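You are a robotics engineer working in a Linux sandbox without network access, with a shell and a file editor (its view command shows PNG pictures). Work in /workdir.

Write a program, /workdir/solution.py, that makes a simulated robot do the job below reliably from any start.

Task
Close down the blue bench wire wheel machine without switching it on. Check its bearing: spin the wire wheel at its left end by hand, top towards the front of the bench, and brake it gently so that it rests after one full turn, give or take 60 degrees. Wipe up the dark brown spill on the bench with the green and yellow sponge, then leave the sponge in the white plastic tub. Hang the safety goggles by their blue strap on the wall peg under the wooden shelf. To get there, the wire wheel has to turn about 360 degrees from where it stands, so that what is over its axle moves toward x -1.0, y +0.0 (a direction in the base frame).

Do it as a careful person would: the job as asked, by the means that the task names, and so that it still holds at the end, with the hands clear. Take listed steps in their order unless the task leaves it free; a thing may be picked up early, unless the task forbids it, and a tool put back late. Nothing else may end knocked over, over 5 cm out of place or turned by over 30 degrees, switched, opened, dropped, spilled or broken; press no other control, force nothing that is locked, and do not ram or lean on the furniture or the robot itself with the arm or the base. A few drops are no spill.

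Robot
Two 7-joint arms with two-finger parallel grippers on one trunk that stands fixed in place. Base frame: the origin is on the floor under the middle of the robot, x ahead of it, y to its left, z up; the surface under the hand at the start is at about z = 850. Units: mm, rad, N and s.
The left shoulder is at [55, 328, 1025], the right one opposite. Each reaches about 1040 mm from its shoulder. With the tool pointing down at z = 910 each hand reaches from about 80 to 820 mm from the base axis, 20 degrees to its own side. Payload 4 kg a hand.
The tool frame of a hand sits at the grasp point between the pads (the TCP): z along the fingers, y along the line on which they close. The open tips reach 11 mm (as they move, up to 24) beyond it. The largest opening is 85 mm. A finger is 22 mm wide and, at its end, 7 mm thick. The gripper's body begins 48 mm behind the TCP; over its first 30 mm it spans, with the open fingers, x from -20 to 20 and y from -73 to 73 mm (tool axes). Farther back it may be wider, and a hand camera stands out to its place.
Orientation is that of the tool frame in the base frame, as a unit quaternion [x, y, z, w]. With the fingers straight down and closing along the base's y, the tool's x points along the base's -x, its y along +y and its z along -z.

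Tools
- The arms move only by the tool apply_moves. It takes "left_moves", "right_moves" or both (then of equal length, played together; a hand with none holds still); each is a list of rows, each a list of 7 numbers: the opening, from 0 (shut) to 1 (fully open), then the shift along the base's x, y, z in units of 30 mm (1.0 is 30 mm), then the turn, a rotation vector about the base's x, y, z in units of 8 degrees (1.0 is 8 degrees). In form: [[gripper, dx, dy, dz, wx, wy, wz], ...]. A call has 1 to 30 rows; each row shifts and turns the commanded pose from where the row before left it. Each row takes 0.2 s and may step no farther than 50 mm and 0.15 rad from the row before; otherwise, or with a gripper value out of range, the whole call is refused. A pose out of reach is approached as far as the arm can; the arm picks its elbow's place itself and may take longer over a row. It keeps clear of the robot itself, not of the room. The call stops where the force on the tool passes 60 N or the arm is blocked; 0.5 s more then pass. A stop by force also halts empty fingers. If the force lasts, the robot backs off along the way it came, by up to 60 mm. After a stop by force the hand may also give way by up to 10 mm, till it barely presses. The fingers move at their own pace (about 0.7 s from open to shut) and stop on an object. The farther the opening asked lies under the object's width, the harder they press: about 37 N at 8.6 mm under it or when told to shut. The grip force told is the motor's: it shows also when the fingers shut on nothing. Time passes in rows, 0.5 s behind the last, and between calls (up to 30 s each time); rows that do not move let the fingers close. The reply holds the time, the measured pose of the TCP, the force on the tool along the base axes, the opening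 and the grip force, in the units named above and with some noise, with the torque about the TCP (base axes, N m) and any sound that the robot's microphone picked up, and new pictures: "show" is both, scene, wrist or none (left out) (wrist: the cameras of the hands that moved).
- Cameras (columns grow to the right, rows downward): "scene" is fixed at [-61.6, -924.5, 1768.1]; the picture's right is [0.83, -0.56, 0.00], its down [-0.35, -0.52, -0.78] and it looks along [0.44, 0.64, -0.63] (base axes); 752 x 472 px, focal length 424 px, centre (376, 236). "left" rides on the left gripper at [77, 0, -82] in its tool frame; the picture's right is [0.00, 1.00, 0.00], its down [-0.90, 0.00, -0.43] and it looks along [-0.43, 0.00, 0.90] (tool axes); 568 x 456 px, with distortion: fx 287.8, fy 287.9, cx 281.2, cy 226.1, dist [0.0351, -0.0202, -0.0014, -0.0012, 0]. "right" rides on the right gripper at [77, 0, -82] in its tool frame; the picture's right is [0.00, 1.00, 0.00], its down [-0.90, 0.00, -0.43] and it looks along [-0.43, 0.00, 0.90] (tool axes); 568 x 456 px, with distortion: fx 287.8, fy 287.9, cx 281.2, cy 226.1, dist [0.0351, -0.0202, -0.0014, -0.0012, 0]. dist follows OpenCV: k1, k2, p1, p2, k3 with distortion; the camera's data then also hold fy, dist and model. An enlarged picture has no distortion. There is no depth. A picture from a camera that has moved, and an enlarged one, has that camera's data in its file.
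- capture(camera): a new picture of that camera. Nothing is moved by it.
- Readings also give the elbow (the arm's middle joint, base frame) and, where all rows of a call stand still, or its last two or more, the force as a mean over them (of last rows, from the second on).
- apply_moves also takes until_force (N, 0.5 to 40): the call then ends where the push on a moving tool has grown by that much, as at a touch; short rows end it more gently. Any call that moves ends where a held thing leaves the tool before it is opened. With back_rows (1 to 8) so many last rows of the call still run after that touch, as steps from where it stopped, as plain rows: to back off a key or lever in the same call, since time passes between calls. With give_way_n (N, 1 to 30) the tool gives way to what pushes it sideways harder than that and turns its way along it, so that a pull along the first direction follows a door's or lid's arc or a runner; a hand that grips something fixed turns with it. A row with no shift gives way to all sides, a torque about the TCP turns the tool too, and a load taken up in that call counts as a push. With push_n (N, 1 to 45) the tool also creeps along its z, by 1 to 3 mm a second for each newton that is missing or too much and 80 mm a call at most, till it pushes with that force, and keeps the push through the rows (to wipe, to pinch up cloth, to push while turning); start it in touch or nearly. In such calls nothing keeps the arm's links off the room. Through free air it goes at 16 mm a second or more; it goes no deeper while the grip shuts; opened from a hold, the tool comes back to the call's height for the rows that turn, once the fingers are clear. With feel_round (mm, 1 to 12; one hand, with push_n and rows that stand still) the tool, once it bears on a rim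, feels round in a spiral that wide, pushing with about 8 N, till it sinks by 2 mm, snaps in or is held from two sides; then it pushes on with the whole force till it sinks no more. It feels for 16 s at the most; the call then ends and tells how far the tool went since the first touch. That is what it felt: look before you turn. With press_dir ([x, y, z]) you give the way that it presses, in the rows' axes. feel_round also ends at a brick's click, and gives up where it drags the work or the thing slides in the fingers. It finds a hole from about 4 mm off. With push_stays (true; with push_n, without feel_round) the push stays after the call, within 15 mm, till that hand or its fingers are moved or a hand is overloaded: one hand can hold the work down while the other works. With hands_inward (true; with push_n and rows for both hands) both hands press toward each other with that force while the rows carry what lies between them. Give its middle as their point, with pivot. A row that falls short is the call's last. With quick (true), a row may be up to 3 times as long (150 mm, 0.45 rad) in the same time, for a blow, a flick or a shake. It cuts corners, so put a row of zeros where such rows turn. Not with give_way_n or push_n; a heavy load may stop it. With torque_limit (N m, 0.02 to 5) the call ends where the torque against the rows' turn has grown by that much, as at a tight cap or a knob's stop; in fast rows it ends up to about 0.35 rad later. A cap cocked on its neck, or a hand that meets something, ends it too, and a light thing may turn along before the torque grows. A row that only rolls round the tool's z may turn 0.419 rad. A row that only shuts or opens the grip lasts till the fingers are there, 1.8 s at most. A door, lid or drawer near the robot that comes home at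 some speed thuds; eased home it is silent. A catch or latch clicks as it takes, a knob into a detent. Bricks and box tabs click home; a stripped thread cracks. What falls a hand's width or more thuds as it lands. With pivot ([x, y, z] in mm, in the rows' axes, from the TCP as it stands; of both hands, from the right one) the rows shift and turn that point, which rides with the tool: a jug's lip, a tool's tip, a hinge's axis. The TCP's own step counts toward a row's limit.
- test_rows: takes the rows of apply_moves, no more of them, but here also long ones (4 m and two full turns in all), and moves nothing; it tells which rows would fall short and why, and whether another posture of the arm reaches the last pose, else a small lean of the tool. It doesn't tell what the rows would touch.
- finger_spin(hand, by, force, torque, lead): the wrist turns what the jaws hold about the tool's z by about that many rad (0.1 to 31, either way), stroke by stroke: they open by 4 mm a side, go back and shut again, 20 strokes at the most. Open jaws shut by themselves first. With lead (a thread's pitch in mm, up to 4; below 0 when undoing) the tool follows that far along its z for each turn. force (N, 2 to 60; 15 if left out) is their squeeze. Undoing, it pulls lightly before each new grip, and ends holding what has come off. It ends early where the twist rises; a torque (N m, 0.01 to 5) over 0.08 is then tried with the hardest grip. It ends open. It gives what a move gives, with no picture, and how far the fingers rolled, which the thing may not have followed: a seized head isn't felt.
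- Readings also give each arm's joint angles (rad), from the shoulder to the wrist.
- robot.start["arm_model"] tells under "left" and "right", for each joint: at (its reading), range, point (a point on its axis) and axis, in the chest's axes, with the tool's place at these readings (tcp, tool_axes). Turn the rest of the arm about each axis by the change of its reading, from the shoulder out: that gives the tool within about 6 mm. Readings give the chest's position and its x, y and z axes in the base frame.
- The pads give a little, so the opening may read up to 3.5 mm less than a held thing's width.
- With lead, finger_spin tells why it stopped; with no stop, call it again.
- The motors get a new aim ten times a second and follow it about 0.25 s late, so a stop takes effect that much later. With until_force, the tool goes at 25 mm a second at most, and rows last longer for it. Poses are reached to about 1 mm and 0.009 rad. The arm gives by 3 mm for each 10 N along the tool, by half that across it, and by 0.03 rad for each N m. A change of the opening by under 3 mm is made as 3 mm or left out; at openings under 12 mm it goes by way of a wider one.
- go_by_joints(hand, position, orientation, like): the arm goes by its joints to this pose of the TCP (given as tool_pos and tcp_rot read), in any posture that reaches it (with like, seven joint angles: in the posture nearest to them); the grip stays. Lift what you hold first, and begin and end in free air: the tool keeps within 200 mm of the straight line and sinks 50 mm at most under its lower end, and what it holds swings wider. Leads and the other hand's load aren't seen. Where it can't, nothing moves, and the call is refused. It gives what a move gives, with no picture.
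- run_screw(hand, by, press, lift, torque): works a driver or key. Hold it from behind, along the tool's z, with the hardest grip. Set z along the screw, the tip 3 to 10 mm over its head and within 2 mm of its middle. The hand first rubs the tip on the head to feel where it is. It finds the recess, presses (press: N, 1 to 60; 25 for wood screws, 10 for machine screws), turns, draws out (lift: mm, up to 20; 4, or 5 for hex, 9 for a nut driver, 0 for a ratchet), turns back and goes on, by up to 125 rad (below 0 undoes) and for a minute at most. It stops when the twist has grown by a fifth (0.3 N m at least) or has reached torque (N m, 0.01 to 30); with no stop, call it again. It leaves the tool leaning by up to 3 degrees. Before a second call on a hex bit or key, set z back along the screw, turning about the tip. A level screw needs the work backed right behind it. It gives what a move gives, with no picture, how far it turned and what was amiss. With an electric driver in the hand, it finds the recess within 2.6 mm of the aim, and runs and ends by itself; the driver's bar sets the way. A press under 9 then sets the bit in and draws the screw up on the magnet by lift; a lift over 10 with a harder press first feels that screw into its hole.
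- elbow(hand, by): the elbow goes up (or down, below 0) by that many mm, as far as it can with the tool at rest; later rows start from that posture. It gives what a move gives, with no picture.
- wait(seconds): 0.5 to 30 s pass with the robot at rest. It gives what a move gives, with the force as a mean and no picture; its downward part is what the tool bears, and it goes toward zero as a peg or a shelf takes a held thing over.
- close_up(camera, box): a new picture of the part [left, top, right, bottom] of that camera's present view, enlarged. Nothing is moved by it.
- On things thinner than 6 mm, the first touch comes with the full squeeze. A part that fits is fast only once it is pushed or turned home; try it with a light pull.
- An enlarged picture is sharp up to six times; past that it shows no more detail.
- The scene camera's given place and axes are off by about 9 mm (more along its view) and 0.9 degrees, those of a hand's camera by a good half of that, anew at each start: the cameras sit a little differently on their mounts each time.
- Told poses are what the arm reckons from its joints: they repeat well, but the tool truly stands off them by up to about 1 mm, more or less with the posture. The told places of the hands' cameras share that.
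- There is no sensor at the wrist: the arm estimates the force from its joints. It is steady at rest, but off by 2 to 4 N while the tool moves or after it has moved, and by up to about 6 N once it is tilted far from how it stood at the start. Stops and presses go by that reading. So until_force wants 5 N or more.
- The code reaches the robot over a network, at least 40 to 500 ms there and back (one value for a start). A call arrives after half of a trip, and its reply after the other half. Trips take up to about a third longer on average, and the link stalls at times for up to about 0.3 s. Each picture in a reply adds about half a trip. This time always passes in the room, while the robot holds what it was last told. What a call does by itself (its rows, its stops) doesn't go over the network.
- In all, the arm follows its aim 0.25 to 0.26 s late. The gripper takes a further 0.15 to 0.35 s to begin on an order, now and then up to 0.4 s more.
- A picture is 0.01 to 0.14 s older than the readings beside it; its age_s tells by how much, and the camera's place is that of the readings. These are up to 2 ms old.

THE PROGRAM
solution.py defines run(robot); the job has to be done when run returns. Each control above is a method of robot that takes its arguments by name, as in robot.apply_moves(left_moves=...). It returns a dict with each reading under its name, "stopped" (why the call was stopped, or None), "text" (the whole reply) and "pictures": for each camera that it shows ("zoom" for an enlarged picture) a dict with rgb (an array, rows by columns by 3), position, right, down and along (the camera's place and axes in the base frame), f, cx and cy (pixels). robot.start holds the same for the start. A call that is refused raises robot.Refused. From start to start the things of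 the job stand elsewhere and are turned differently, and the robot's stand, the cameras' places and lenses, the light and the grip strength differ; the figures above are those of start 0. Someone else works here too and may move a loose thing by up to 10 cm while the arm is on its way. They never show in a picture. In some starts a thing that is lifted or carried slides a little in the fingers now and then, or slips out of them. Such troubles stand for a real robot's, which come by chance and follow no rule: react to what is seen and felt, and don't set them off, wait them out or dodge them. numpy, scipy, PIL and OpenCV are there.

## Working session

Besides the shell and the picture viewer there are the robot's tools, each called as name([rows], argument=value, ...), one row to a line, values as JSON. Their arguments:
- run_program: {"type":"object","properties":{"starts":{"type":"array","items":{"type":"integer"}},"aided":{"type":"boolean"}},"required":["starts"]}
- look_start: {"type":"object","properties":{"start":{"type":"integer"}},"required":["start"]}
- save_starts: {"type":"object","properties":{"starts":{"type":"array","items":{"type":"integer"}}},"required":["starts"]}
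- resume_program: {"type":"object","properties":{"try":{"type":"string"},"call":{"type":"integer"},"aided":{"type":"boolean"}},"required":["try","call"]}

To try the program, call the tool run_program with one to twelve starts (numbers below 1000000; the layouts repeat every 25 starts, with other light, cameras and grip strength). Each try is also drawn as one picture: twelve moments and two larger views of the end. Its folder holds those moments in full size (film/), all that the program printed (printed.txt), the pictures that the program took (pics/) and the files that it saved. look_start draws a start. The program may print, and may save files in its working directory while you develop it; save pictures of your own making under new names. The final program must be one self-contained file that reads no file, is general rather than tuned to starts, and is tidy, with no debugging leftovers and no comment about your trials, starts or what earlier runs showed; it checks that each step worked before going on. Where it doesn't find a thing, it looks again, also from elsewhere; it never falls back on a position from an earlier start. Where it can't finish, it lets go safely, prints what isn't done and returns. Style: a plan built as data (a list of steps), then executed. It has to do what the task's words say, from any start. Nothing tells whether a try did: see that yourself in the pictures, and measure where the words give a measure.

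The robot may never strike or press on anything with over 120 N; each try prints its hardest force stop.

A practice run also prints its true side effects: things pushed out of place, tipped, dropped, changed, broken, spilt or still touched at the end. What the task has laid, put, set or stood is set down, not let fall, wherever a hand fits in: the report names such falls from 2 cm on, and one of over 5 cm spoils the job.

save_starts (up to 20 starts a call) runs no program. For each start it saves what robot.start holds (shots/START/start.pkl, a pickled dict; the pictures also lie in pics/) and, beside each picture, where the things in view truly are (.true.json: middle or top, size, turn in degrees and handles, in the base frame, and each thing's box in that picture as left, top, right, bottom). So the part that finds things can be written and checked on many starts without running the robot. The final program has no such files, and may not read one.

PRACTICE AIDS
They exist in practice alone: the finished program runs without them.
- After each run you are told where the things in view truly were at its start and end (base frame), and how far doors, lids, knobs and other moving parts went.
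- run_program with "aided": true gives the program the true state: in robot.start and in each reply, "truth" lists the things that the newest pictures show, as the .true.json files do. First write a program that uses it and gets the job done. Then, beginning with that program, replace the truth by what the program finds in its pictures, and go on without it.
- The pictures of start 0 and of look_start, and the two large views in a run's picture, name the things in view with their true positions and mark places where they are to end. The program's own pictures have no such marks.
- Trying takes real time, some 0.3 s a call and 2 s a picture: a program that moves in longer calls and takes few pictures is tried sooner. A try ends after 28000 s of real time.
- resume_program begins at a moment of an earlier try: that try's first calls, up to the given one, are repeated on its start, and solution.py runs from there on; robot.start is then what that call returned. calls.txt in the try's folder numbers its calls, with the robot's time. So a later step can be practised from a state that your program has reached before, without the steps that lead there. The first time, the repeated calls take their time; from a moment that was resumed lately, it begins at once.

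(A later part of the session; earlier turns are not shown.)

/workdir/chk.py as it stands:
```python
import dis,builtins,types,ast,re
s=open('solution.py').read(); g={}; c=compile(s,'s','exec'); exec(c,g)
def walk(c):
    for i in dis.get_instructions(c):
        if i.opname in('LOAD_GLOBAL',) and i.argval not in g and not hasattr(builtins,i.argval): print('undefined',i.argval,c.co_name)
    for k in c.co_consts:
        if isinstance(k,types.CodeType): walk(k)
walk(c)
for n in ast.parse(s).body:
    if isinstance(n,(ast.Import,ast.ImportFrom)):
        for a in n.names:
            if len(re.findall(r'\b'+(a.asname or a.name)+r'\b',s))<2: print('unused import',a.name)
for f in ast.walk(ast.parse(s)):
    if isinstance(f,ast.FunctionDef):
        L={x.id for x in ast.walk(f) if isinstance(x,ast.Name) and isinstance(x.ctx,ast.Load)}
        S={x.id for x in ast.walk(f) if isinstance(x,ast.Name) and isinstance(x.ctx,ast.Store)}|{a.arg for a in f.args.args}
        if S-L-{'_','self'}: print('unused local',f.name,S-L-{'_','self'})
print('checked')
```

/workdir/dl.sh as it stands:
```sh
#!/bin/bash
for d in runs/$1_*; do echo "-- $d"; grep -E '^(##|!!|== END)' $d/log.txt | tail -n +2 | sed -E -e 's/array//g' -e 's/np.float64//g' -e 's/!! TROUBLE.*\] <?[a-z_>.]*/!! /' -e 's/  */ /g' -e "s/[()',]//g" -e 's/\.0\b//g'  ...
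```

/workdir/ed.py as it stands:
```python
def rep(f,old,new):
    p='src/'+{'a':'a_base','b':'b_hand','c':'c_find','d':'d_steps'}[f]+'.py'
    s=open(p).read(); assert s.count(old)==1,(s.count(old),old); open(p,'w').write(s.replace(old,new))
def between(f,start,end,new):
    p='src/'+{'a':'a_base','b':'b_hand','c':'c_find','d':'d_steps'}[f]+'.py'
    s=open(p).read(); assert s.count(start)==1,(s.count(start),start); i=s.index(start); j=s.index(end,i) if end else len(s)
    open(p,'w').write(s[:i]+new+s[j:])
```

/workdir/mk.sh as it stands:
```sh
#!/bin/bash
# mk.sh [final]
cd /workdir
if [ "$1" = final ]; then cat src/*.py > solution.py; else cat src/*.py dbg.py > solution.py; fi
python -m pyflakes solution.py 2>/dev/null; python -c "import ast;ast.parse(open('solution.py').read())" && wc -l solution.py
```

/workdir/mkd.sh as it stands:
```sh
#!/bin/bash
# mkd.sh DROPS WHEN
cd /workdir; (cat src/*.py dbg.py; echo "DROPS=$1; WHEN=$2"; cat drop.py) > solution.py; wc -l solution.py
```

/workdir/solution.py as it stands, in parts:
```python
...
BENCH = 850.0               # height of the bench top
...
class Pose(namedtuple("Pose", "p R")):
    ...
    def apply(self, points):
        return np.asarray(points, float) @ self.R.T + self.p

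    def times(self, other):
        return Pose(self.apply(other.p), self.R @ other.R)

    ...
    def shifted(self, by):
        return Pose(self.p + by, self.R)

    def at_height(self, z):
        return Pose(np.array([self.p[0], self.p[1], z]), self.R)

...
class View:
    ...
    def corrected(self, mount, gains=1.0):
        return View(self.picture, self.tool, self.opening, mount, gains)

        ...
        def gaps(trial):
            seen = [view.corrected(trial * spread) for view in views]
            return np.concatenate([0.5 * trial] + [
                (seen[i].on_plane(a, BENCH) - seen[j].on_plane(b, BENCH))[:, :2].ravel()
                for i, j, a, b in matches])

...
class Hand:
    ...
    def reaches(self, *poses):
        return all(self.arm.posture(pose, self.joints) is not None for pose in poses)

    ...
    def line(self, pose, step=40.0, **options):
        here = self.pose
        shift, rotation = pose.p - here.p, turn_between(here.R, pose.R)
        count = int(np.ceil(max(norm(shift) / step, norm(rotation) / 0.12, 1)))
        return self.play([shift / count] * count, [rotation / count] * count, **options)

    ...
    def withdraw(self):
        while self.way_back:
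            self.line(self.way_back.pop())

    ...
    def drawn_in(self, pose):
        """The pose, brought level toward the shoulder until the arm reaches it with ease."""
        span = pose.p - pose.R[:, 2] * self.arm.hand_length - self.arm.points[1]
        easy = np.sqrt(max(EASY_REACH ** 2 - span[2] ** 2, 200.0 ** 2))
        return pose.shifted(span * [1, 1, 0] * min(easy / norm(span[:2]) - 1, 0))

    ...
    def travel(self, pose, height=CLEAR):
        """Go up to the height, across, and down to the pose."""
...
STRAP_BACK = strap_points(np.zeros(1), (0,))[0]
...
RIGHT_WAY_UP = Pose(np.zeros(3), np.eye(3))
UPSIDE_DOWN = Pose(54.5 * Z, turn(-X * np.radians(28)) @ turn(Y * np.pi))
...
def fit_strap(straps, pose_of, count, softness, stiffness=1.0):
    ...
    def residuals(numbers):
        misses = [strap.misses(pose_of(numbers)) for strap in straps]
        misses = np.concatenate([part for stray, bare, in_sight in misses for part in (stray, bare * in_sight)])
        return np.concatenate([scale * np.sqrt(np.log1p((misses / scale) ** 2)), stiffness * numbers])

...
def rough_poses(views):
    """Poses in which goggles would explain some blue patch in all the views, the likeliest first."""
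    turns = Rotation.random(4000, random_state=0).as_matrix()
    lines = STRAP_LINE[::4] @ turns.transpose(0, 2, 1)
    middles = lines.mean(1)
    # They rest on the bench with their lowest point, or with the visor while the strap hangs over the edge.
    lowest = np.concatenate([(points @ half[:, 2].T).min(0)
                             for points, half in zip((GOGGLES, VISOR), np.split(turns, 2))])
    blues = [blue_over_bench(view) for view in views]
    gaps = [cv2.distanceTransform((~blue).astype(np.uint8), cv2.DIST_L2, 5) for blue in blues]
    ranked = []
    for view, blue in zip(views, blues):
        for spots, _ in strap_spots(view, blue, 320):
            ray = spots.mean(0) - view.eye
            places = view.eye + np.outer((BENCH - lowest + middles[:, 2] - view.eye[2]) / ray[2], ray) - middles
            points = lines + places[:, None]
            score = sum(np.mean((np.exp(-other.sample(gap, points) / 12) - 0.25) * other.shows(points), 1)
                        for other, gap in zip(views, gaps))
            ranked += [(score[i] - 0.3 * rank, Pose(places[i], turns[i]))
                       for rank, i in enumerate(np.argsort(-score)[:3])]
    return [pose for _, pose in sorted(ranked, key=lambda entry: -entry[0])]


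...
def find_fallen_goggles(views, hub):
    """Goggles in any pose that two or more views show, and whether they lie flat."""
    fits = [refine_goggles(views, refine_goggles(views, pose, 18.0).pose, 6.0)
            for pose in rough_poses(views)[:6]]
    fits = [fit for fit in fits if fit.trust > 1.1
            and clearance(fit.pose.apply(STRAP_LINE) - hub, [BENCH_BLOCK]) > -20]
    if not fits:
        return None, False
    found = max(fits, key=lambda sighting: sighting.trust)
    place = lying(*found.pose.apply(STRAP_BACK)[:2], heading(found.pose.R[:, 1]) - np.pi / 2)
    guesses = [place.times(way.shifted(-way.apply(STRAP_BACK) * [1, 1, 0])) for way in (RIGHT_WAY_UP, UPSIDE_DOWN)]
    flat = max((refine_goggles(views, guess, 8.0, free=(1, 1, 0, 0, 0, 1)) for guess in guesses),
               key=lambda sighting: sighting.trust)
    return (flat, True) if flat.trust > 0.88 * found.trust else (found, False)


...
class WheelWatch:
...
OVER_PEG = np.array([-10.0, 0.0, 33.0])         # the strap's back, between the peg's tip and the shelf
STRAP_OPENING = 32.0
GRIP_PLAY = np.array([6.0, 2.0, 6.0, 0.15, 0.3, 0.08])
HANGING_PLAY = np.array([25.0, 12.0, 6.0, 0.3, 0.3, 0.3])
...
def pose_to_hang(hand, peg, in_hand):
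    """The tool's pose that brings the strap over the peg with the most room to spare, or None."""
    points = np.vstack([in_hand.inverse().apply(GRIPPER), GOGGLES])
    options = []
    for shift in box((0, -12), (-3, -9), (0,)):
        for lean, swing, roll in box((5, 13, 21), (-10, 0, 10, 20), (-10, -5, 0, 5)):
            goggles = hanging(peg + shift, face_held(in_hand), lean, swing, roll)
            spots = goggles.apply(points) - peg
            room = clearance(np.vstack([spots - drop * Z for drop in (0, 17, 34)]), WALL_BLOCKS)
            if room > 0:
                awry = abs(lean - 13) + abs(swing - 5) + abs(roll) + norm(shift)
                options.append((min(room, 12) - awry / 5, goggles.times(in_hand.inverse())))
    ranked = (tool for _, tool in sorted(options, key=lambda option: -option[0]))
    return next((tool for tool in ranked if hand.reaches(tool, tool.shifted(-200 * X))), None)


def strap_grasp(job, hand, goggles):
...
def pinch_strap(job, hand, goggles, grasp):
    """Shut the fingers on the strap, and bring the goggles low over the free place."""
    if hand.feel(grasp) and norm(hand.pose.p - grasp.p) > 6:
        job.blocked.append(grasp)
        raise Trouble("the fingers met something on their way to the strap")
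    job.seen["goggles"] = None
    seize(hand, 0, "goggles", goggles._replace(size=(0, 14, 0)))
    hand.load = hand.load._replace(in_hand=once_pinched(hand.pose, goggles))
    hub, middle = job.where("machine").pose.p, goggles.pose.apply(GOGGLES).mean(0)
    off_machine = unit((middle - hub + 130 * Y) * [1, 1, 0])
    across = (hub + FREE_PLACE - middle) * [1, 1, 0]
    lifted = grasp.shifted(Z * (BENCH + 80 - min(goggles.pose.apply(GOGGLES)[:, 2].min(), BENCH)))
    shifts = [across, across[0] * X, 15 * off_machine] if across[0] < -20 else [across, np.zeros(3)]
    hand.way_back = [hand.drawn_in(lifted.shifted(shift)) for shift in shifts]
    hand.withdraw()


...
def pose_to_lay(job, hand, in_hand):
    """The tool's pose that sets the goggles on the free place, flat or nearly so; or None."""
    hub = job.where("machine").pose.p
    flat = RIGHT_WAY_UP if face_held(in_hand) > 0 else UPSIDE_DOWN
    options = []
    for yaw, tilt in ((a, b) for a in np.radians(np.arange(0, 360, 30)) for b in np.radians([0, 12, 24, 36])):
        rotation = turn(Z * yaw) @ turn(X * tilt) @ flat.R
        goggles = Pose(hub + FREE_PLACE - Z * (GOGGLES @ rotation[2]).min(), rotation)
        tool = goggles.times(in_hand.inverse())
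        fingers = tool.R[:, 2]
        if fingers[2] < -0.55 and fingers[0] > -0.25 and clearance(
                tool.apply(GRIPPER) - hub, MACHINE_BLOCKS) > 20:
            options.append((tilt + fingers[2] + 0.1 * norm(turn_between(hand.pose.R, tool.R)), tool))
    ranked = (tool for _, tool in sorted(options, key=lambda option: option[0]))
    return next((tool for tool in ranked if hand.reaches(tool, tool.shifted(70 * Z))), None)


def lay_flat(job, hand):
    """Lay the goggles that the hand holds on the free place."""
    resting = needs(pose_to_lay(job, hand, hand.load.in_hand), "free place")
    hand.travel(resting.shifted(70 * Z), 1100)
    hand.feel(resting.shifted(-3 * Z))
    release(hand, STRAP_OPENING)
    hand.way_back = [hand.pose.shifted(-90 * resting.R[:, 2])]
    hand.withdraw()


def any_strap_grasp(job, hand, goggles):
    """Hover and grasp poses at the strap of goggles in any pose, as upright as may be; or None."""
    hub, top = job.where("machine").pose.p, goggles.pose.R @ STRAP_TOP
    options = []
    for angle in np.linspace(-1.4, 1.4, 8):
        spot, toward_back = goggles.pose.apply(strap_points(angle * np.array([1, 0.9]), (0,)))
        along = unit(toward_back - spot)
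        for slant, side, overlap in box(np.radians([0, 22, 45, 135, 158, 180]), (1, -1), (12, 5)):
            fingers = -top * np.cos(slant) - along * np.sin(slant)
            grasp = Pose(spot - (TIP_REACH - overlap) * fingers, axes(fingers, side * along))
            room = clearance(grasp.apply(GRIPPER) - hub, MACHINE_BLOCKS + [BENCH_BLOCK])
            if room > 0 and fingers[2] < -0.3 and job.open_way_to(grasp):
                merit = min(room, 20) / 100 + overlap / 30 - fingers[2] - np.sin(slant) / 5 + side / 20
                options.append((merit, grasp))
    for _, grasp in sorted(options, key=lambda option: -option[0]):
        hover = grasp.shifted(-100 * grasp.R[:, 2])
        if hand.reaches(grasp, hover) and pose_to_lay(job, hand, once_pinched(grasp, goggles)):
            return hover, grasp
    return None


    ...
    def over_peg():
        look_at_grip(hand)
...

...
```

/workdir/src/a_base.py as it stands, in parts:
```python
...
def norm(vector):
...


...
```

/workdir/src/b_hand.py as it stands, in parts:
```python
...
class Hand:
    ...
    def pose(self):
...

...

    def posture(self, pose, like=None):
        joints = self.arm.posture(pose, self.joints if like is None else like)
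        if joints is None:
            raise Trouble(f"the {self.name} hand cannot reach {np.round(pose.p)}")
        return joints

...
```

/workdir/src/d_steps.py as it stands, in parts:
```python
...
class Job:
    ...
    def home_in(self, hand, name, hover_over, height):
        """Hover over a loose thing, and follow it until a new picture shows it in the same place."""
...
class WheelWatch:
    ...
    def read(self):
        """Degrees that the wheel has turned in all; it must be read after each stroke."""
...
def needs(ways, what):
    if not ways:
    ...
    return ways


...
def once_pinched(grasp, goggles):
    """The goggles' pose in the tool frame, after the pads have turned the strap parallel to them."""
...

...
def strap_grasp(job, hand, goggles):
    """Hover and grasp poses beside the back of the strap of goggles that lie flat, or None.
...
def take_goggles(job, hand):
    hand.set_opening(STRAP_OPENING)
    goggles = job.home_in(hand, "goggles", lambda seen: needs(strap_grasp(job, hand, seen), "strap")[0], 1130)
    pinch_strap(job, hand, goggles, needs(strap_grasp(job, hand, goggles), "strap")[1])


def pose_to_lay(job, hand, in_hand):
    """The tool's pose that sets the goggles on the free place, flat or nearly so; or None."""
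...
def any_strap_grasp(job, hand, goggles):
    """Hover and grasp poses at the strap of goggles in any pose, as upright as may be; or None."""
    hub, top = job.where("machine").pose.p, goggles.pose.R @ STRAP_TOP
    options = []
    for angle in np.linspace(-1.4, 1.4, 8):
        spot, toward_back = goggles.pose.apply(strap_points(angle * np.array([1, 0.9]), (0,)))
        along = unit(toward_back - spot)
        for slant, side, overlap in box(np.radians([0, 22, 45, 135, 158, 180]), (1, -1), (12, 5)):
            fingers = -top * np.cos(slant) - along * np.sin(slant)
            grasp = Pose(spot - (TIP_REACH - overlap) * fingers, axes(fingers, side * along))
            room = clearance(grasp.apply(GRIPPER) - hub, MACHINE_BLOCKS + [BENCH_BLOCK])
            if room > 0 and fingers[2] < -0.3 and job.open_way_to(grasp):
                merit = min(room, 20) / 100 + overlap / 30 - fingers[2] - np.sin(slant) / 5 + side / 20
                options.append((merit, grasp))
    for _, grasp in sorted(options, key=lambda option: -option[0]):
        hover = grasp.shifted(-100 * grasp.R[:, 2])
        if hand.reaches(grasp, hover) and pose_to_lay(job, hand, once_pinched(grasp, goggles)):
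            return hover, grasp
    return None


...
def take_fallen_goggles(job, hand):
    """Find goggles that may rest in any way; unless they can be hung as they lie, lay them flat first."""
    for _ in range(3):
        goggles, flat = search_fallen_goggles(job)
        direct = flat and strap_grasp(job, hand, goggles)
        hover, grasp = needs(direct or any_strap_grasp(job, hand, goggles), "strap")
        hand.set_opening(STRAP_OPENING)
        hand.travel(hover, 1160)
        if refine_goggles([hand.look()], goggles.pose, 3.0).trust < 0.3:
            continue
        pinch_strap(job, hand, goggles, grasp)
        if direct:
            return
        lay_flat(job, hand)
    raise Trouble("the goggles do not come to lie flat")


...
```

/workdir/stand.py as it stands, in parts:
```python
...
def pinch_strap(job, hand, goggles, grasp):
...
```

```bash
cd /workdir && grep -B5 'TROUBLE.*goggles left' runs/046_start1137/log.txt | grep -v TROUBLE | cut -c1-135; grep -A9 PINCH runs/046_start1127/log.txt | cut -c1-135 | tail -4
```

```text
# follow_goggles  [ 587.7 -205.   919.9] yaw -112 trust 0.97 None
 94 t269 ap r [ 516.9 -271.   945.1] F [ 0.   1.3 -0.5] w 31.6 g 0.1 q [ 0.2  0.2  0.   2.1  0.3  0.4 -0.8] {'until_force': 8.0} 
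 95 t270 ap r [ 517.6 -271.1  946.7] F [-1.4  1.9  1.1] w 18.0 g 26.8 q [ 0.2  0.2 -0.   2.1  0.2  0.4 -0.8]  
 96 t272 ap r [ 516.1 -272.1 1022. ] F [-0.7  1.3 -0.8] w 12.4 g 26.3 q [ 0.2  0.1 -0.   2.   0.2  0.6 -0.7]  
 97 t273 ap r [ 584.  -286.3 1024.9] F [-1.6  2.6 -2. ] w 0.0 g 21.5 q [ 0.1  0.2 -0.   1.8  0.1  0.7 -0.6]  stopped in row 2 (right ha
--
 137 t392 ap r [ 642.6 -304.3 1038.3] F [-1.7  1.5 -1.7] w 7.2 g 26.8 q [-0.1  0.5 -0.   1.4 -0.3  1.1  1.2]  
 138 t393 ap r [ 680.7 -259.8 1038.9] F [-1.   2.  -2.1] w 7.2 g 26.8 q [-0.   0.6 -0.   1.2 -0.3  1.1  1.1]  
 139 t394 ap r [ 680.1 -260.6 1098.8] F [-0.3  2.5 -2.3] w 7.2 g 26.6 q [-0.   0.5 -0.   1.1 -0.3  1.3  1.1]  
 140 t397 go r [ 674.3 -202.2 1099.3] F [-0.2  2.2 -2.6] w 6.8 g 26.7 q [ 0.4  0.5 -0.   1.1  0.3  1.2  1.2]  
 141 t400 go r [ 668.6 -144.9 1099.4] F [-0.1  2.8 -2.9] w 0.0 g 22.2 q [0.7 0.5 0.  1.4 1.  1.1 1.4]  stopped (right hand): the held t
# dump 18
# follow_goggles  [ 580.6 -217.1  948.5] yaw 179 trust 0.90 None
 90 t256 ap r [ 656.4 -185.1  962. ] F [1.5 0.2 0. ] w 32.3 g 0.1 q [-0.   0.7 -0.   1.3 -0.6  1.   2. ] {'until_force': 8.0} 
 91 t257 ap r [ 656.5 -185.4  962. ] F [1.4 0.3 0. ] w 8.3 g 25.5 q [-0.   0.7 -0.   1.3 -0.6  1.   2. ]  
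```

```bash
cd /workdir && cat > e3.py <<'EOF'
from ed import *
rep('d', '''(1, -1), (12, 5)):''', '''(1, -1), (20, 12, 5)):''')
rep('d', '''                merit = min(room, 20) / 100 + overlap / 30 - fingers[2] - np.sin(slant) / 5 + side / 20
                options.append((merit, grasp))
''', '''                awkward = fingers[2] + np.sin(slant) / 5 + max(abs(angle) - 1, 0) - side / 20
                options.append((min(room, 20) / 100 + overlap / 40 - awkward, grasp))
''')
rep('d', '''    return next((tool for tool in ranked if hand.reaches(tool, tool.shifted(70 * Z))), None)
''', '''    return next((tool for tool in ranked
                 if hand.reaches(tool, tool.shifted(70 * Z), hand.drawn_in(tool.at_height(LOW_CARRY)))), None)
''')
rep('d', '''    hand.travel(resting.shifted(70 * Z), 1100)''', '''    hand.travel(resting.shifted(70 * Z), LOW_CARRY)''')
rep('d', '''STRAP_OPENING = 32.0
''', '''LOW_CARRY = 1100.0                              # goggles are turned over the free place at this height
STRAP_OPENING = 32.0
''')
EOF
python e3.py; time OMP_NUM_THREADS=1 python cov.py 120 v; ./mkd.sh 0 "[1]"; cat stand.py >> solution.py
```

```text
[(('A', 'direct'), 36), (('A', 'none'), 4), (('B', 'direct'), 40), (('C', 'any'), 37), (('C', 'none'), 3)]
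[('A', -31, 153, 850), ('A', -79, 154, 750), ('C', -325, -132, 800), ('A', -46, 128, 650), ('C', -163, -213, 700), ('A', -5, -333, 800), ('C', -189, -299, 650)]
1751 solution.py
real	0m14.196s
user	0m27.416s
sys	0m0.142s
```

run_program(starts=[1129,1137,1146,1131], aided=true)

```text
start 1129: the program ran to its end; ended at 423 s after 161 calls; force stops 0; side effects: sponge was laid on the spill, not wiped over it; picture: runs/047_start1129/film.png
truly, at the start (base frame, mm): wire wheel middle [800.0, -48.0, 980.0], turned to 0.0 degrees (shut 0.0, open 360.0); sponge middle [441.0, 105.0, 866.0]; plastic tub middle [411.0, 311.0, 873.0], turned 165.0 degrees; safety goggles middle [510.0, -318.0, 887.0], turned -119.0 degrees; tape measure middle [585.0, 300.0, 883.0], turned -70.0 degrees; hammer middle [585.0, 580.0, 866.0], turned -86.0 degrees; pliers middle [697.0, 398.0, 858.0], turned -85.0 degrees; steel bar middle [590.0, 80.0, 856.0], turned -90.0 degrees
truly, at the end (base frame, mm): wire wheel middle [800.0, -48.0, 980.0], turned to 0.0 degrees (shut 0.0, open 360.0); sponge middle [441.0, 105.0, 866.0]; plastic tub middle [411.0, 311.0, 873.0], turned 165.0 degrees; safety goggles middle [924.0, -3.0, 1226.0], turned -84.0 degrees
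truly, parts that move: wire wheel turns from 0 (shut) to 360 (open) degrees: 0 at the start, 0 to 0 on the way, 0 at the end; wire wheel switch turns from 0 (shut) to 35 (open) degrees: -0 at the start, -0 to -0 on the way, -0 at the end
Could not yet hang the goggles on the peg: stood on lens.
All is done.

start 1137: the program ran to its end; ended at 293 s after 108 calls; force stops 0; side effects: sponge was laid on the spill, not wiped over it; picture: runs/047_start1137/film.png
truly, at the start (base frame, mm): wire wheel middle [850.0, -98.0, 980.0], turned to 0.0 degrees (shut 0.0, open 360.0); sponge middle [518.0, 160.0, 866.0]; plastic tub middle [435.0, 367.0, 873.0], turned -52.0 degrees; safety goggles middle [480.0, -388.0, 887.0], turned 173.0 degrees; tape measure middle [628.0, 250.0, 883.0], turned -70.0 degrees; hammer middle [628.0, 530.0, 866.0], turned -86.0 degrees
truly, at the end (base frame, mm): wire wheel middle [850.0, -98.0, 980.0], turned to 0.0 degrees (shut 0.0, open 360.0); sponge middle [518.0, 160.0, 866.0]; plastic tub middle [435.0, 367.0, 873.0], turned -52.0 degrees; safety goggles middle [1009.0, -47.0, 1226.0], turned 119.0 degrees
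truly, parts that move: wire wheel turns from 0 (shut) to 360 (open) degrees: 0 at the start, 0 to 0 on the way, 0 at the end; wire wheel switch turns from 0 (shut) to 35 (open) degrees: -0 at the start, -0 to -0 on the way, -0 at the end
Could not yet hang the goggles on the peg: the goggles left the right hand.
All is done.

start 1146: the program ran to its end; ended at 408 s after 163 calls; force stops 0; side effects: sponge was laid on the spill, not wiped over it; picture: runs/047_start1146/film.png
truly, at the start (base frame, mm): wire wheel middle [850.0, -198.0, 980.0], turned to 0.0 degrees (shut 0.0, open 360.0); sponge middle [438.0, -69.0, 866.0]; plastic tub middle [419.0, 257.0, 873.0], turned 123.0 degrees; safety goggles middle [681.0, -414.0, 887.0], turned -6.0 degrees; hammer middle [680.0, 471.0, 866.0], turned -86.0 degrees; tape measure middle [680.0, 191.0, 883.0], turned -70.0 degrees
truly, at the end (base frame, mm): wire wheel middle [850.0, -198.0, 980.0], turned to 0.0 degrees (shut 0.0, open 360.0); sponge middle [438.0, -69.0, 866.0]; plastic tub middle [419.0, 257.0, 873.0], turned 123.0 degrees; safety goggles middle [976.0, -152.0, 1226.0], turned -81.0 degrees
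truly, parts that move: wire wheel turns from 0 (shut) to 360 (open) degrees: 0 at the start, 0 to 0 on the way, 0 at the end; wire wheel switch turns from 0 (shut) to 35 (open) degrees: -0 at the start, -0 to -0 on the way, -0 at the end
Could not yet hang the goggles on the peg: stood on lens.
All is done.

start 1131: the program ran to its end; ended at 819 s after 297 calls; force stops 0; side effects: sponge was laid on the spill, not wiped over it; picture: runs/047_start1131/film.png
truly, at the start (base frame, mm): wire wheel middle [650.0, -148.0, 980.0], turned to 0.0 degrees (shut 0.0, open 360.0); sponge middle [192.0, 19.0, 866.0]; plastic tub middle [242.0, 405.0, 873.0], turned 145.0 degrees; safety goggles middle [305.0, -331.0, 887.0], turned 30.0 degrees; wall peg top [810.0, -100.0, 1304.0], turned -90.0 degrees; hammer middle [494.0, 480.0, 866.0], turned -86.0 degrees; tape measure middle [495.0, 200.0, 883.0], turned -70.0 degrees; wire wheel switch middle [567.0, -238.0, 885.0], turned to -0.0 degrees (shut 0.0, open 35.0); pliers middle [606.0, 298.0, 858.0], turned -85.0 degrees; cross screwdriver middle [594.0, 540.0, 865.0], turned -82.0 degrees; steel bar middle [440.0, -20.0, 856.0], turned -90.0 degrees; steel bar middle [490.0, -20.0, 856.0], turned -87.0 degrees; wing nut middle [648.0, 102.0, 874.0], turned -157.0 degrees; flat screwdriver middle [654.0, 540.0, 865.0], turned -93.0 degrees; nut middle [629.0, 78.0, 868.0], turned -121.0 degrees
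truly, at the end (base frame, mm): sponge middle [192.0, 19.0, 866.0]; plastic tub middle [242.0, 405.0, 873.0], turned 145.0 degrees; safety goggles middle [359.0, -333.0, 929.0], turned 3.0 degrees; wall peg top [810.0, -100.0, 1304.0], turned -90.0 degrees; hammer middle [494.0, 480.0, 866.0], turned -86.0 degrees
truly, parts that move: wire wheel turns from 0 (shut) to 360 (open) degrees: 0 at the start, 0 to 0 on the way, 0 at the end; wire wheel switch turns from 0 (shut) to 35 (open) degrees: -0 at the start, -0 to -0 on the way, -0 at the end
Could not yet hang the goggles on the peg: the goggles left the right hand.
Could not yet hang the goggles on the peg: the right hand cannot reach [ 328. -364. 1160.].
Could not yet hang the goggles on the peg: the right hand cannot reach [ 330. -363. 1160.].
Could not yet hang the goggles on the peg: the right hand cannot reach [ 329. -363. 1160.].
Could not yet hang the goggles on the peg: the right hand cannot reach [ 331. -363. 1160.].
Could not yet hang the goggles on the peg: the right hand cannot reach [ 328. -363. 1160.].
Could not yet hang the goggles on the peg: the right hand cannot reach [ 329. -363. 1160.].
Could not yet hang the goggles on the peg: the right hand cannot reach [ 328. -361. 1160.].
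Not done: hang the goggles on the peg.
```

```bash
cd /workdir && ./dl.sh 047 | uniq | head -50
```

```text
-- runs/047_start1129
## STOOD
!! on lens
## FALLEN 17 8 False [ 549. -132. 930.] hub [-250. -83.] top [ -2. 100. -0.] 1.9 TRUE [546 -134 928] 89
## PINCH [66.6 55.1 22.4] [ 25.4 -59.5 -76.2]
## LAID [-13.2 79.3 -59.5]
## FALLEN 33 8 True [ 578. -121. 887.] hub [-221. -71.] top [ 0. 0. 100.] 2.5 TRUE [578 -120 887] 1
== END True turn 0 peg [ 959.4 0.4 1304.8]
-- runs/047_start1131
## FALLEN 19 8 False [ 357. -330. 929.] hub [-292. -181.] top [ 8. 100. -0.] 2.1 TRUE [359 -333 929] 90
## PINCH [-66.6 55.1 22.4] [-41.6 45.5 -78.7]
!! right hand cannot reach [ 328. -364. 1160.]
## FALLEN 34 8 False [ 357. -330. 930.] hub [-291. -181.] top [ 6. 100. -0.] 2 TRUE [359 -333 929] 90
## PINCH [-66.6 55.1 22.4] [-43.  45.6 -77.9]
!! right hand cannot reach [ 330. -363. 1160.]
## FALLEN 49 8 False [ 357. -330. 929.] hub [-291. -182.] top [ 7. 100. 0.] 2.1 TRUE [359 -333 929] 90
## PINCH [-66.6 55.1 22.4] [-42.3 45.3 -78.5]
!! right hand cannot reach [ 329. -363. 1160.]
## FALLEN 64 8 False [ 357. -330. 929.] hub [-292. -182.] top [ 5. 100. 0.] 2.1 TRUE [359 -333 929] 90
## PINCH [-66.6 55.1 22.4] [-43.2 45.3 -78. ]
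!! right hand cannot reach [ 331. -363. 1160.]
## FALLEN 79 8 False [ 357. -330. 930.] hub [-292. -181.] top [ 8. 100. -0.] 2.1 TRUE [359 -333 929] 90
## PINCH [-66.6 55.1 22.4] [-41.5 45.7 -78.7]
!! right hand cannot reach [ 328. -363. 1160.]
## FALLEN 94 8 False [ 358. -330. 929.] hub [-291. -182.] top [ 7. 100. 0.] 2.1 TRUE [359 -333 929] 90
## PINCH [-66.6 55.1 22.4] [-42.1 45.5 -78.5]
!! right hand cannot reach [ 329. -363. 1160.]
## FALLEN 109 8 False [ 357. -335. 931.] hub [-292. -186.] top [ -7. 74. -67.] 1.9 TRUE [359 -333 929] 90
## PINCH [66.6 53.  17.1] [-41.5 46.  -78.5]
!! right hand cannot reach [ 328. -361. 1160.]
== END False turn 0 peg [ 810.9 -97.1 1304.9]
-- runs/047_start1137
## FALLEN 17 8 True [466. -64. 872.] hub [-382. 36.] top [ -0. -47. -88.] 2.1 TRUE [466 -66 869] 154
== END True turn 0 peg [1011.6 -49.1 1303.2]
-- runs/047_start1146
## STOOD
!! on lens
## FALLEN 17 8 False [ 613. -266. 930.] hub [-235. -64.] top [19. 98. 1.] 1.8 TRUE [613 -264 928] 89
## PINCH [-66.6 55.1 22.4] [ 52.8 15.8 -83.4]
## LAID [ 80. -12.9 -58.7]
## FALLEN 33 8 True [ 660. -307. 887.] hub [-188. -106.] top [ 0. 0. 100.] 2.2 TRUE [660 -305 887] 1
== END True turn 0 peg [1009.9 -151.1 1303.5]
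```

```bash
cd /workdir && for n in 1137 1131; do grep -m1 -B5 'TROUBLE.*goggles left' runs/047_start$n/log.txt | grep -v TROUBLE | cut -c1-150; done; diff <(sed -n '/^def strap_grasp/,/^def check_hanging/p' $(ls -d runs/029_*|head -1)/solution.py) <(sed -n '/^def strap_grasp/,/^def check_hanging/p' runs/034_start1002/solution.py) | head -50; ls -d runs/0{27,29,30,32,33,34}_* | sed 's/runs.//;s/_start/:/' | tr '\n' ' '
```

```text
# follow_goggles  [ 623.5 -202.4  928.7] yaw 168 trust 0.61 None
# in hand back [60.4 27.2 16.8] turned [ 1.6 -0.5  1.3] moved [-0.5  0.2 -0.6]
 43 t115 ap r [ 597.9 -278.  1120.8] F [-0.5 -0.9 -1.5] w 4.8 g 24.0 q [ 0.1  0.6  0.1  0.8 -0.   1.7 -2.7]  
 44 t119 go r [ 584.  -251.8 1120.5] F [ 0.1  1.9 -1.6] w 4.8 g 24.5 q [ 0.3  0.2 -0.   1.5  0.3  1.  -2.4]  
 45 t122 go r [ 570.2 -226.  1120.9] F [-0.8  3.7 -2.6] w 0.0 g 22.2 q [ 0.2 -0.  -0.   2.1  0.7  0.2 -2. ]  stopped (right hand): the held thing left
 54 t129 go r [ 449.4 -269.7 1119.9] F [ 2.8 -1.9 -0.4] w 5.2 g 32.5 q [ 0.2 -0.4  0.   2.4  0.9  0.   1.4]  
 55 t133 go r [ 463.9 -318.5 1150.4] F [ 2.  -1.6 -1.7] w 5.2 g 32.6 q [-0.5 -0.3  0.   2.5  1.3 -0.7  0.9]  
 56 t136 go r [ 437.8 -350.6 1120.1] F [ 2.3 -1.2  0.4] w 5.2 g 32.2 q [-1.   0.3  0.   2.3  1.8 -1.5  0.3]  
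 57 t138 ap r [ 438.  -350.2 1033.7] F [ 2.4 -1.5  0.1] w 5.2 g 31.9 q [-1.   0.6  0.   2.4  1.7 -1.5  0.7]  
 58 t141 ap r [ 437.9 -349.4  972.7] F [ 2.2 -1.7  2.7] w 0.0 g 28.1 q [-1.   0.8  0.   2.4  1.7 -1.4  0.9] {'until_force': 8.0} stopped in row 15 (ri
027:606 027:610 027:617 027:618 027:619 027:621 027:622 027:623 027:624 029:700 029:701 029:702 029:703 029:704 029:705 029:707 029:708 029:709 029:711 029:712 029:720 030:801 030:803 030:809 030:816 030:818 030:822 032:1009 032:1016 033:1001 033:1003 033:1006 033:1010 033:1020 033:1023 034:1000 034:1002 034:1005 034:1012 034:1014 034:1019 
```

```bash
cd /workdir && cat > gs.py <<'EOF'
import sys,re,glob
rows=[]
for d in sorted(glob.glob('runs/0*_start*')):
    if int(d[5:8])<14: continue
    try: L=open(d+'/log.txt').read().splitlines()
    except: continue
    prev=None; cur=None
    for l in L:
        m=re.match(r' \d+ t(\d+) (\w+) r \[\s*(\S+)\s+(\S+)\s+([\d.]+)\s*\].* w ([\d.]+) g ([\d.]+)',l)
        if l.startswith('## DROP') and cur: cur=None
        if not m: continue
        t,w,g,z=int(m[1]),float(m[6]),float(m[7]),float(m[5])
        if prev and 25<prev[1]<40 and 1.5<w<10 and g>5 and z<900: cur=[d[5:8]+':'+d.split('start')[1],w,g,t]
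        elif cur and w<1.5: rows.append((cur[2],cur[1],cur[0],f'SLIP+{t-cur[3]}')); cur=None
        elif cur and w>15: rows.append((cur[2],cur[1],cur[0],'')); cur=None
        prev=(t,w,z)
rows.sort()
print(len(rows)); print(' '.join(f"{g:.0f}/{w}{'*'+n+s if s else ''}" for g,w,n,s in rows))
EOF
python gs.py
```

```text
102
17/4.8 18/4.3 18/4.8 19/5.6 20/5.3 20/4.8 20/5.3*043:1108SLIP+1 20/4.4 20/5.3 21/4.5 22/4.3 22/4.8 22/4.4 22/4.4 22/4.3*040:1002SLIP+6 22/4.3 22/4.3 22/5.2 23/5.7 23/5.7 23/4.4*045:1104SLIP+3 23/4.5 23/4.3 23/4.8 23/4.4*042:1021SLIP+1 23/4.4 24/5.2 24/4.4*047:1137SLIP+13 24/4.5 24/5.1 24/6.0 24/6.0*040:1002SLIP+5 24/7.9 24/4.4 24/4.4 24/5.2 25/4.3 25/5.6*045:1104SLIP+4 25/5.7 25/4.4 25/4.3 26/5.2 26/5.6 27/8.8 27/4.9 27/5.2 27/5.5 27/4.4 27/4.4 28/4.4 28/4.4 28/4.4 28/4.4*043:1112SLIP+6 28/4.4 28/5.3 28/4.4 28/4.4 29/4.3 29/4.4 29/4.4 29/4.8 29/4.4 29/4.4 30/4.4 30/4.4 30/4.5 31/4.5 31/4.3 31/4.5 32/4.3 32/5.3 32/4.6 32/5.2 32/4.3 32/4.4 32/5.1 33/4.4 33/5.3 33/5.4 33/5.6*047:1131SLIP+25 33/9.6 33/5.3 35/4.9 35/4.5 36/4.4 37/4.3 37/4.3 37/4.4 37/4.4 37/4.4 37/4.4 37/4.4 38/4.3 38/4.8 38/5.3 39/4.6 40/4.9 40/8.8 40/4.8 40/5.1 42/5.1 43/5.3
```

```bash
cd /workdir && python - <<'EOF'
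import re,glob,numpy as np
o=[]
for d in sorted(glob.glob('runs/0*_start*')):
    if int(d[5:8])<24: continue
    try: L=open(d+'/log.txt').read().splitlines()
    except: continue
    for l in L:
        if l.startswith('# in hand back'):
            n=np.array(re.findall(r'-?\d+\.?\d*',l),float); o.append((np.linalg.norm(n[6:9]),np.linalg.norm(n[3:6]),d[5:8]+':'+d.split('start')[1],n))
o.sort(key=lambda r:-r[0]); print(len(o))
np.set_printoptions(precision=0,suppress=True)
for r in o[:10]: print(round(r[0],1),round(r[1]),r[2],r[3])
print(np.percentile([r[0] for r in o],[50,90]))
EOF
```

```text
167
15.4 13 043:1103 [ 58.  29.   3.   2.  13.   0.  -3.  -0. -15.]
12.1 7 047:1137 [ 60.  23.  17.  -2.   6.   2.  -2.   4. -11.]
10.3 6 042:1017 [ 59.  21.  18.  -1.   6.   0.  -2.   2. -10.]
9.9 10 044:1002 [ 56.  31.   8.   0.   9.   2.  -1.   2. -10.]
9.9 10 027:617 [ 63. -25.   8.  -0.  10.   2.   1.   2. -10.]
9.6 6 045:1118 [58. 23. 20. -5.  3.  1. -4.  6. -7.]
9.4 10 045:1118 [66. 33. 21. -8.  1. -5. -2. -0. -9.]
9.2 8 035:1012 [59. 29.  8.  1.  8.  1. -2.  1. -9.]
8.8 10 026:615 [62. 27.  8.  0. 10.  1. -1.  1. -9.]
8.2 7 040:1002 [56. 32. 16. -0.  5.  5. -6.  5. -2.]
[2. 6.]
```

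```bash
cd /workdir && cat > e4.py <<'EOF'
from ed import *
rep('b', '''    def posture(self, pose, like=None):
        joints = self.arm.posture''', '''    def comes_down_to(self, pose, height):
        """Whether the hand can travel to the pose by way of that height."""
        return self.reaches(pose, self.drawn_in(pose.at_height(height)))

    def posture(self, pose, like=None):
        joints = self.arm.posture''')
rep('d', '''    return next((tool for tool in ranked
                 if hand.reaches(tool, tool.shifted(70 * Z), hand.drawn_in(tool.at_height(LOW_CARRY)))), None)
''', '''    return next((tool for tool in ranked
                 if hand.reaches(tool) and hand.comes_down_to(tool.shifted(70 * Z), OVER_MACHINE)), None)
''')
rep('d', '''resting.shifted(70 * Z), LOW_CARRY)''', '''resting.shifted(70 * Z), OVER_MACHINE)''')
rep('d', '''LOW_CARRY = 1100.0                              # goggles are turned over the free place at this height
''', '''OVER_MACHINE = 1130.0                           # at this height the hand passes over the machine
''')
rep('d', '''        if hand.reaches(grasp, hover) and pose_to_lay(job, hand, once_pinched(grasp, goggles)):
''', '''        if hand.reaches(grasp) and hand.comes_down_to(hover, OVER_MACHINE) and pose_to_lay(
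                job, hand, once_pinched(grasp, goggles)):
''')
rep('d', '''        hand.travel(hover, 1160)
''', '''        hand.travel(hover, OVER_MACHINE)
''')
rep('d', '''    goggles = job.home_in(hand, "goggles", lambda seen: needs(strap_grasp(job, hand, seen), "strap")[0], 1130)
    pinch_strap(job, hand, goggles, needs(strap_grasp(job, hand, goggles), "strap")[1])
''', '''    goggles = job.home_in(hand, "goggles", lambda seen: needs(strap_grasp(job, hand, seen), "strap")[0],
                          OVER_MACHINE)
    pinch_strap(job, hand, goggles, needs(strap_grasp(job, hand, goggles), "strap")[1])
''')
EOF
python e4.py; time OMP_NUM_THREADS=1 python cov.py 240 v
```

```text
[(('A', 'direct'), 74), (('A', 'none'), 6), (('B', 'direct'), 79), (('B', 'none'), 1), (('C', 'any'), 73), (('C', 'none'), 7)]
[('A', -31, 153, 850), ('C', -404, -133, 800), ('A', -79, 154, 750), ('C', -325, -132, 800), ('A', -46, 128, 650), ('C', -163, -213, 700), ('A', -5, -333, 800), ('C', -189, -299, 650), ('C', 14, 159, 850), ('B', -109, 167, 850), ('C', -206, -233, 700), ('C', -428, -195, 750), ('A', -45, 146, 750), ('A', 6, 177, 700)]
real	0m40.347s
user	1m16.332s
sys	0m0.121s
```

```bash
cd /workdir && ./mk.sh final && python chk.py; awk '{ if (length($0) > 110) print FILENAME": "FNR": "length($0) }' solution.py; grep -n -i 'debug\|TODO\|start [0-9]\|trial\|open(' solution.py; sed -n '/^def any_strap_grasp/,/^def check_hanging/p' solution.py
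```

```text
1641 solution.py
checked
solution.py: 731: 112
solution.py: 827: 112
solution.py: 851: 115
279:        def gaps(trial):
280:            seen = [view.corrected(trial * spread) for view in views]
281:            return np.concatenate([0.5 * trial] + [
def any_strap_grasp(job, hand, goggles):
    """Hover and grasp poses at the strap of goggles in any pose, as upright as may be; or None."""
    hub, top = job.where("machine").pose.p, goggles.pose.R @ STRAP_TOP
    options = []
    for angle in np.linspace(-1.4, 1.4, 8):
        spot, toward_back = goggles.pose.apply(strap_points(angle * np.array([1, 0.9]), (0,)))
        along = unit(toward_back - spot)
        for slant, side, overlap in box(np.radians([0, 22, 45, 135, 158, 180]), (1, -1), (20, 12, 5)):
            fingers = -top * np.cos(slant) - along * np.sin(slant)
            grasp = Pose(spot - (TIP_REACH - overlap) * fingers, axes(fingers, side * along))
            room = clearance(grasp.apply(GRIPPER) - hub, MACHINE_BLOCKS + [BENCH_BLOCK])
            if room > 0 and fingers[2] < -0.3 and job.open_way_to(grasp):
                awkward = fingers[2] + np.sin(slant) / 5 + max(abs(angle) - 1, 0) - side / 20
                options.append((min(room, 20) / 100 + overlap / 40 - awkward, grasp))
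    for _, grasp in sorted(options, key=lambda option: -option[0]):
        hover = grasp.shifted(-100 * grasp.R[:, 2])
        if hand.reaches(grasp) and hand.comes_down_to(hover, OVER_MACHINE) and pose_to_lay(
                job, hand, once_pinched(grasp, goggles)):
            return hover, grasp
    return None


def search_fallen_goggles(job):
    views = []
    for hand in job.hands:
        hand.set_opening(FULL_OPENING)
        views += [look_from(hand, lookout) for lookout in SURVEY + FURTHER_LOOKOUTS]
        goggles, flat = find_fallen_goggles(views, job.where("machine").pose.p)
        hand.park()
        if goggles:
            return goggles, flat
    raise Missing("the goggles cannot be found")


def take_fallen_goggles(job, hand):
    """Find goggles that may rest in any way; unless they can be hung as they lie, lay them flat first."""
    for _ in range(3):
        goggles, flat = search_fallen_goggles(job)
        direct = flat and strap_grasp(job, hand, goggles)
        hover, grasp = needs(direct or any_strap_grasp(job, hand, goggles), "strap")
        hand.set_opening(STRAP_OPENING)
        hand.travel(hover, OVER_MACHINE)
        if refine_goggles([hand.look()], goggles.pose, 3.0).trust < 0.3:
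            continue
        pinch_strap(job, hand, goggles, grasp)
        if direct:
            return
        lay_flat(job, hand)
    raise Trouble("the goggles do not come to lie flat")


def hang_goggles(job):
    hand = job.right
    if job.holder("goggles"):
        lay_flat(job, hand)
    locate_peg(job)
    (take_goggles if job.seen["goggles"] else take_fallen_goggles)(job, hand)

    def over_peg():
        look_at_grip(hand)
        return needs(pose_to_hang(hand, job.peg, hand.load.in_hand), "peg")

    hand.travel(over_peg().shifted(-200 * X), height=1160)
    hand.line(over_peg().shifted(-105 * X), step=25)
    goal, face = over_peg(), face_held(hand.load.in_hand)
    hand.line(goal.shifted(-100 * X), step=25)
    if hand.feel(goal):
        raise Trouble("the hand met something on its way to the peg")
    hand.feel(hand.pose.shifted(-(OVER_PEG[2] + 3) * Z), force=10.0, step=3.0)
    release(hand, 22)
    hand.way_back = [hand.pose.shifted(-150 * hand.pose.R[:, 2])]
    hand.withdraw()
    hand.set_opening(FULL_OPENING)
    check_hanging(job, hand, face)
    hand.park()


def check_hanging(job, hand, face):
```

```bash
cd /workdir && cat > e5.py <<'EOF'
from ed import *
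rep('d', '''    shifts = [across, across[0] * X, 15 * off_machine] if across[0] < -20 else [across, np.zeros(3)]
    hand.way_back = [hand.drawn_in(lifted.shifted(shift)) for shift in shifts]
    hand.withdraw()
''', '''    hand.way_back.clear()
    for shift in [15 * off_machine, across[0] * X, across] if across[0] < -20 else [np.zeros(3), across]:
        hand.line(hand.drawn_in(lifted.shifted(shift)))
''')
rep('c', '''        misses = [strap.misses(pose_of(numbers)) for strap in straps]
        misses = np.concatenate([part for stray, bare, in_sight in misses for part in (stray, bare * in_sight)])
''', '''        misses = np.concatenate([np.append(stray, bare * in_sight) for stray, bare, in_sight
                                 in (strap.misses(pose_of(numbers)) for strap in straps)])
''')
rep('c', '''            places = view.eye + np.outer((BENCH - lowest + middles[:, 2] - view.eye[2]) / ray[2], ray) - middles
''', '''            heights = BENCH - lowest + middles[:, 2]
            places = view.eye + np.outer((heights - view.eye[2]) / ray[2], ray) - middles
''')
rep('c', '''    guesses = [place.times(way.shifted(-way.apply(STRAP_BACK) * [1, 1, 0])) for way in (RIGHT_WAY_UP, UPSIDE_DOWN)]
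''', '''    guesses = [place.times(way.shifted(-way.apply(STRAP_BACK) * [1, 1, 0]))
               for way in (RIGHT_WAY_UP, UPSIDE_DOWN)]
''')
rep('a', '''        def gaps(trial):
            seen = [view.corrected(trial * spread) for view in views]
            return np.concatenate([0.5 * trial] + [''', '''        def gaps(numbers):
            seen = [view.corrected(numbers * spread) for view in views]
            return np.concatenate([0.5 * numbers] + [''')
rep('d', '''    hand.travel(over_peg().shifted(-200 * X), height=1160)
''', '''    hand.travel(over_peg().shifted(-200 * X), OVER_MACHINE + 30)
''')
EOF
python e5.py && ./mk.sh final && python chk.py; awk '{ if (length($0) > 110) print FILENAME": "FNR": "length($0) }' solution.py; md5sum solution.py; cp solution.py final_v2.py; rm -rf src_bak3; cp -r src src_bak3
```

```text
1643 solution.py
checked
e3d99747eb4ca1e0b4bdc1796dee1593  solution.py
```

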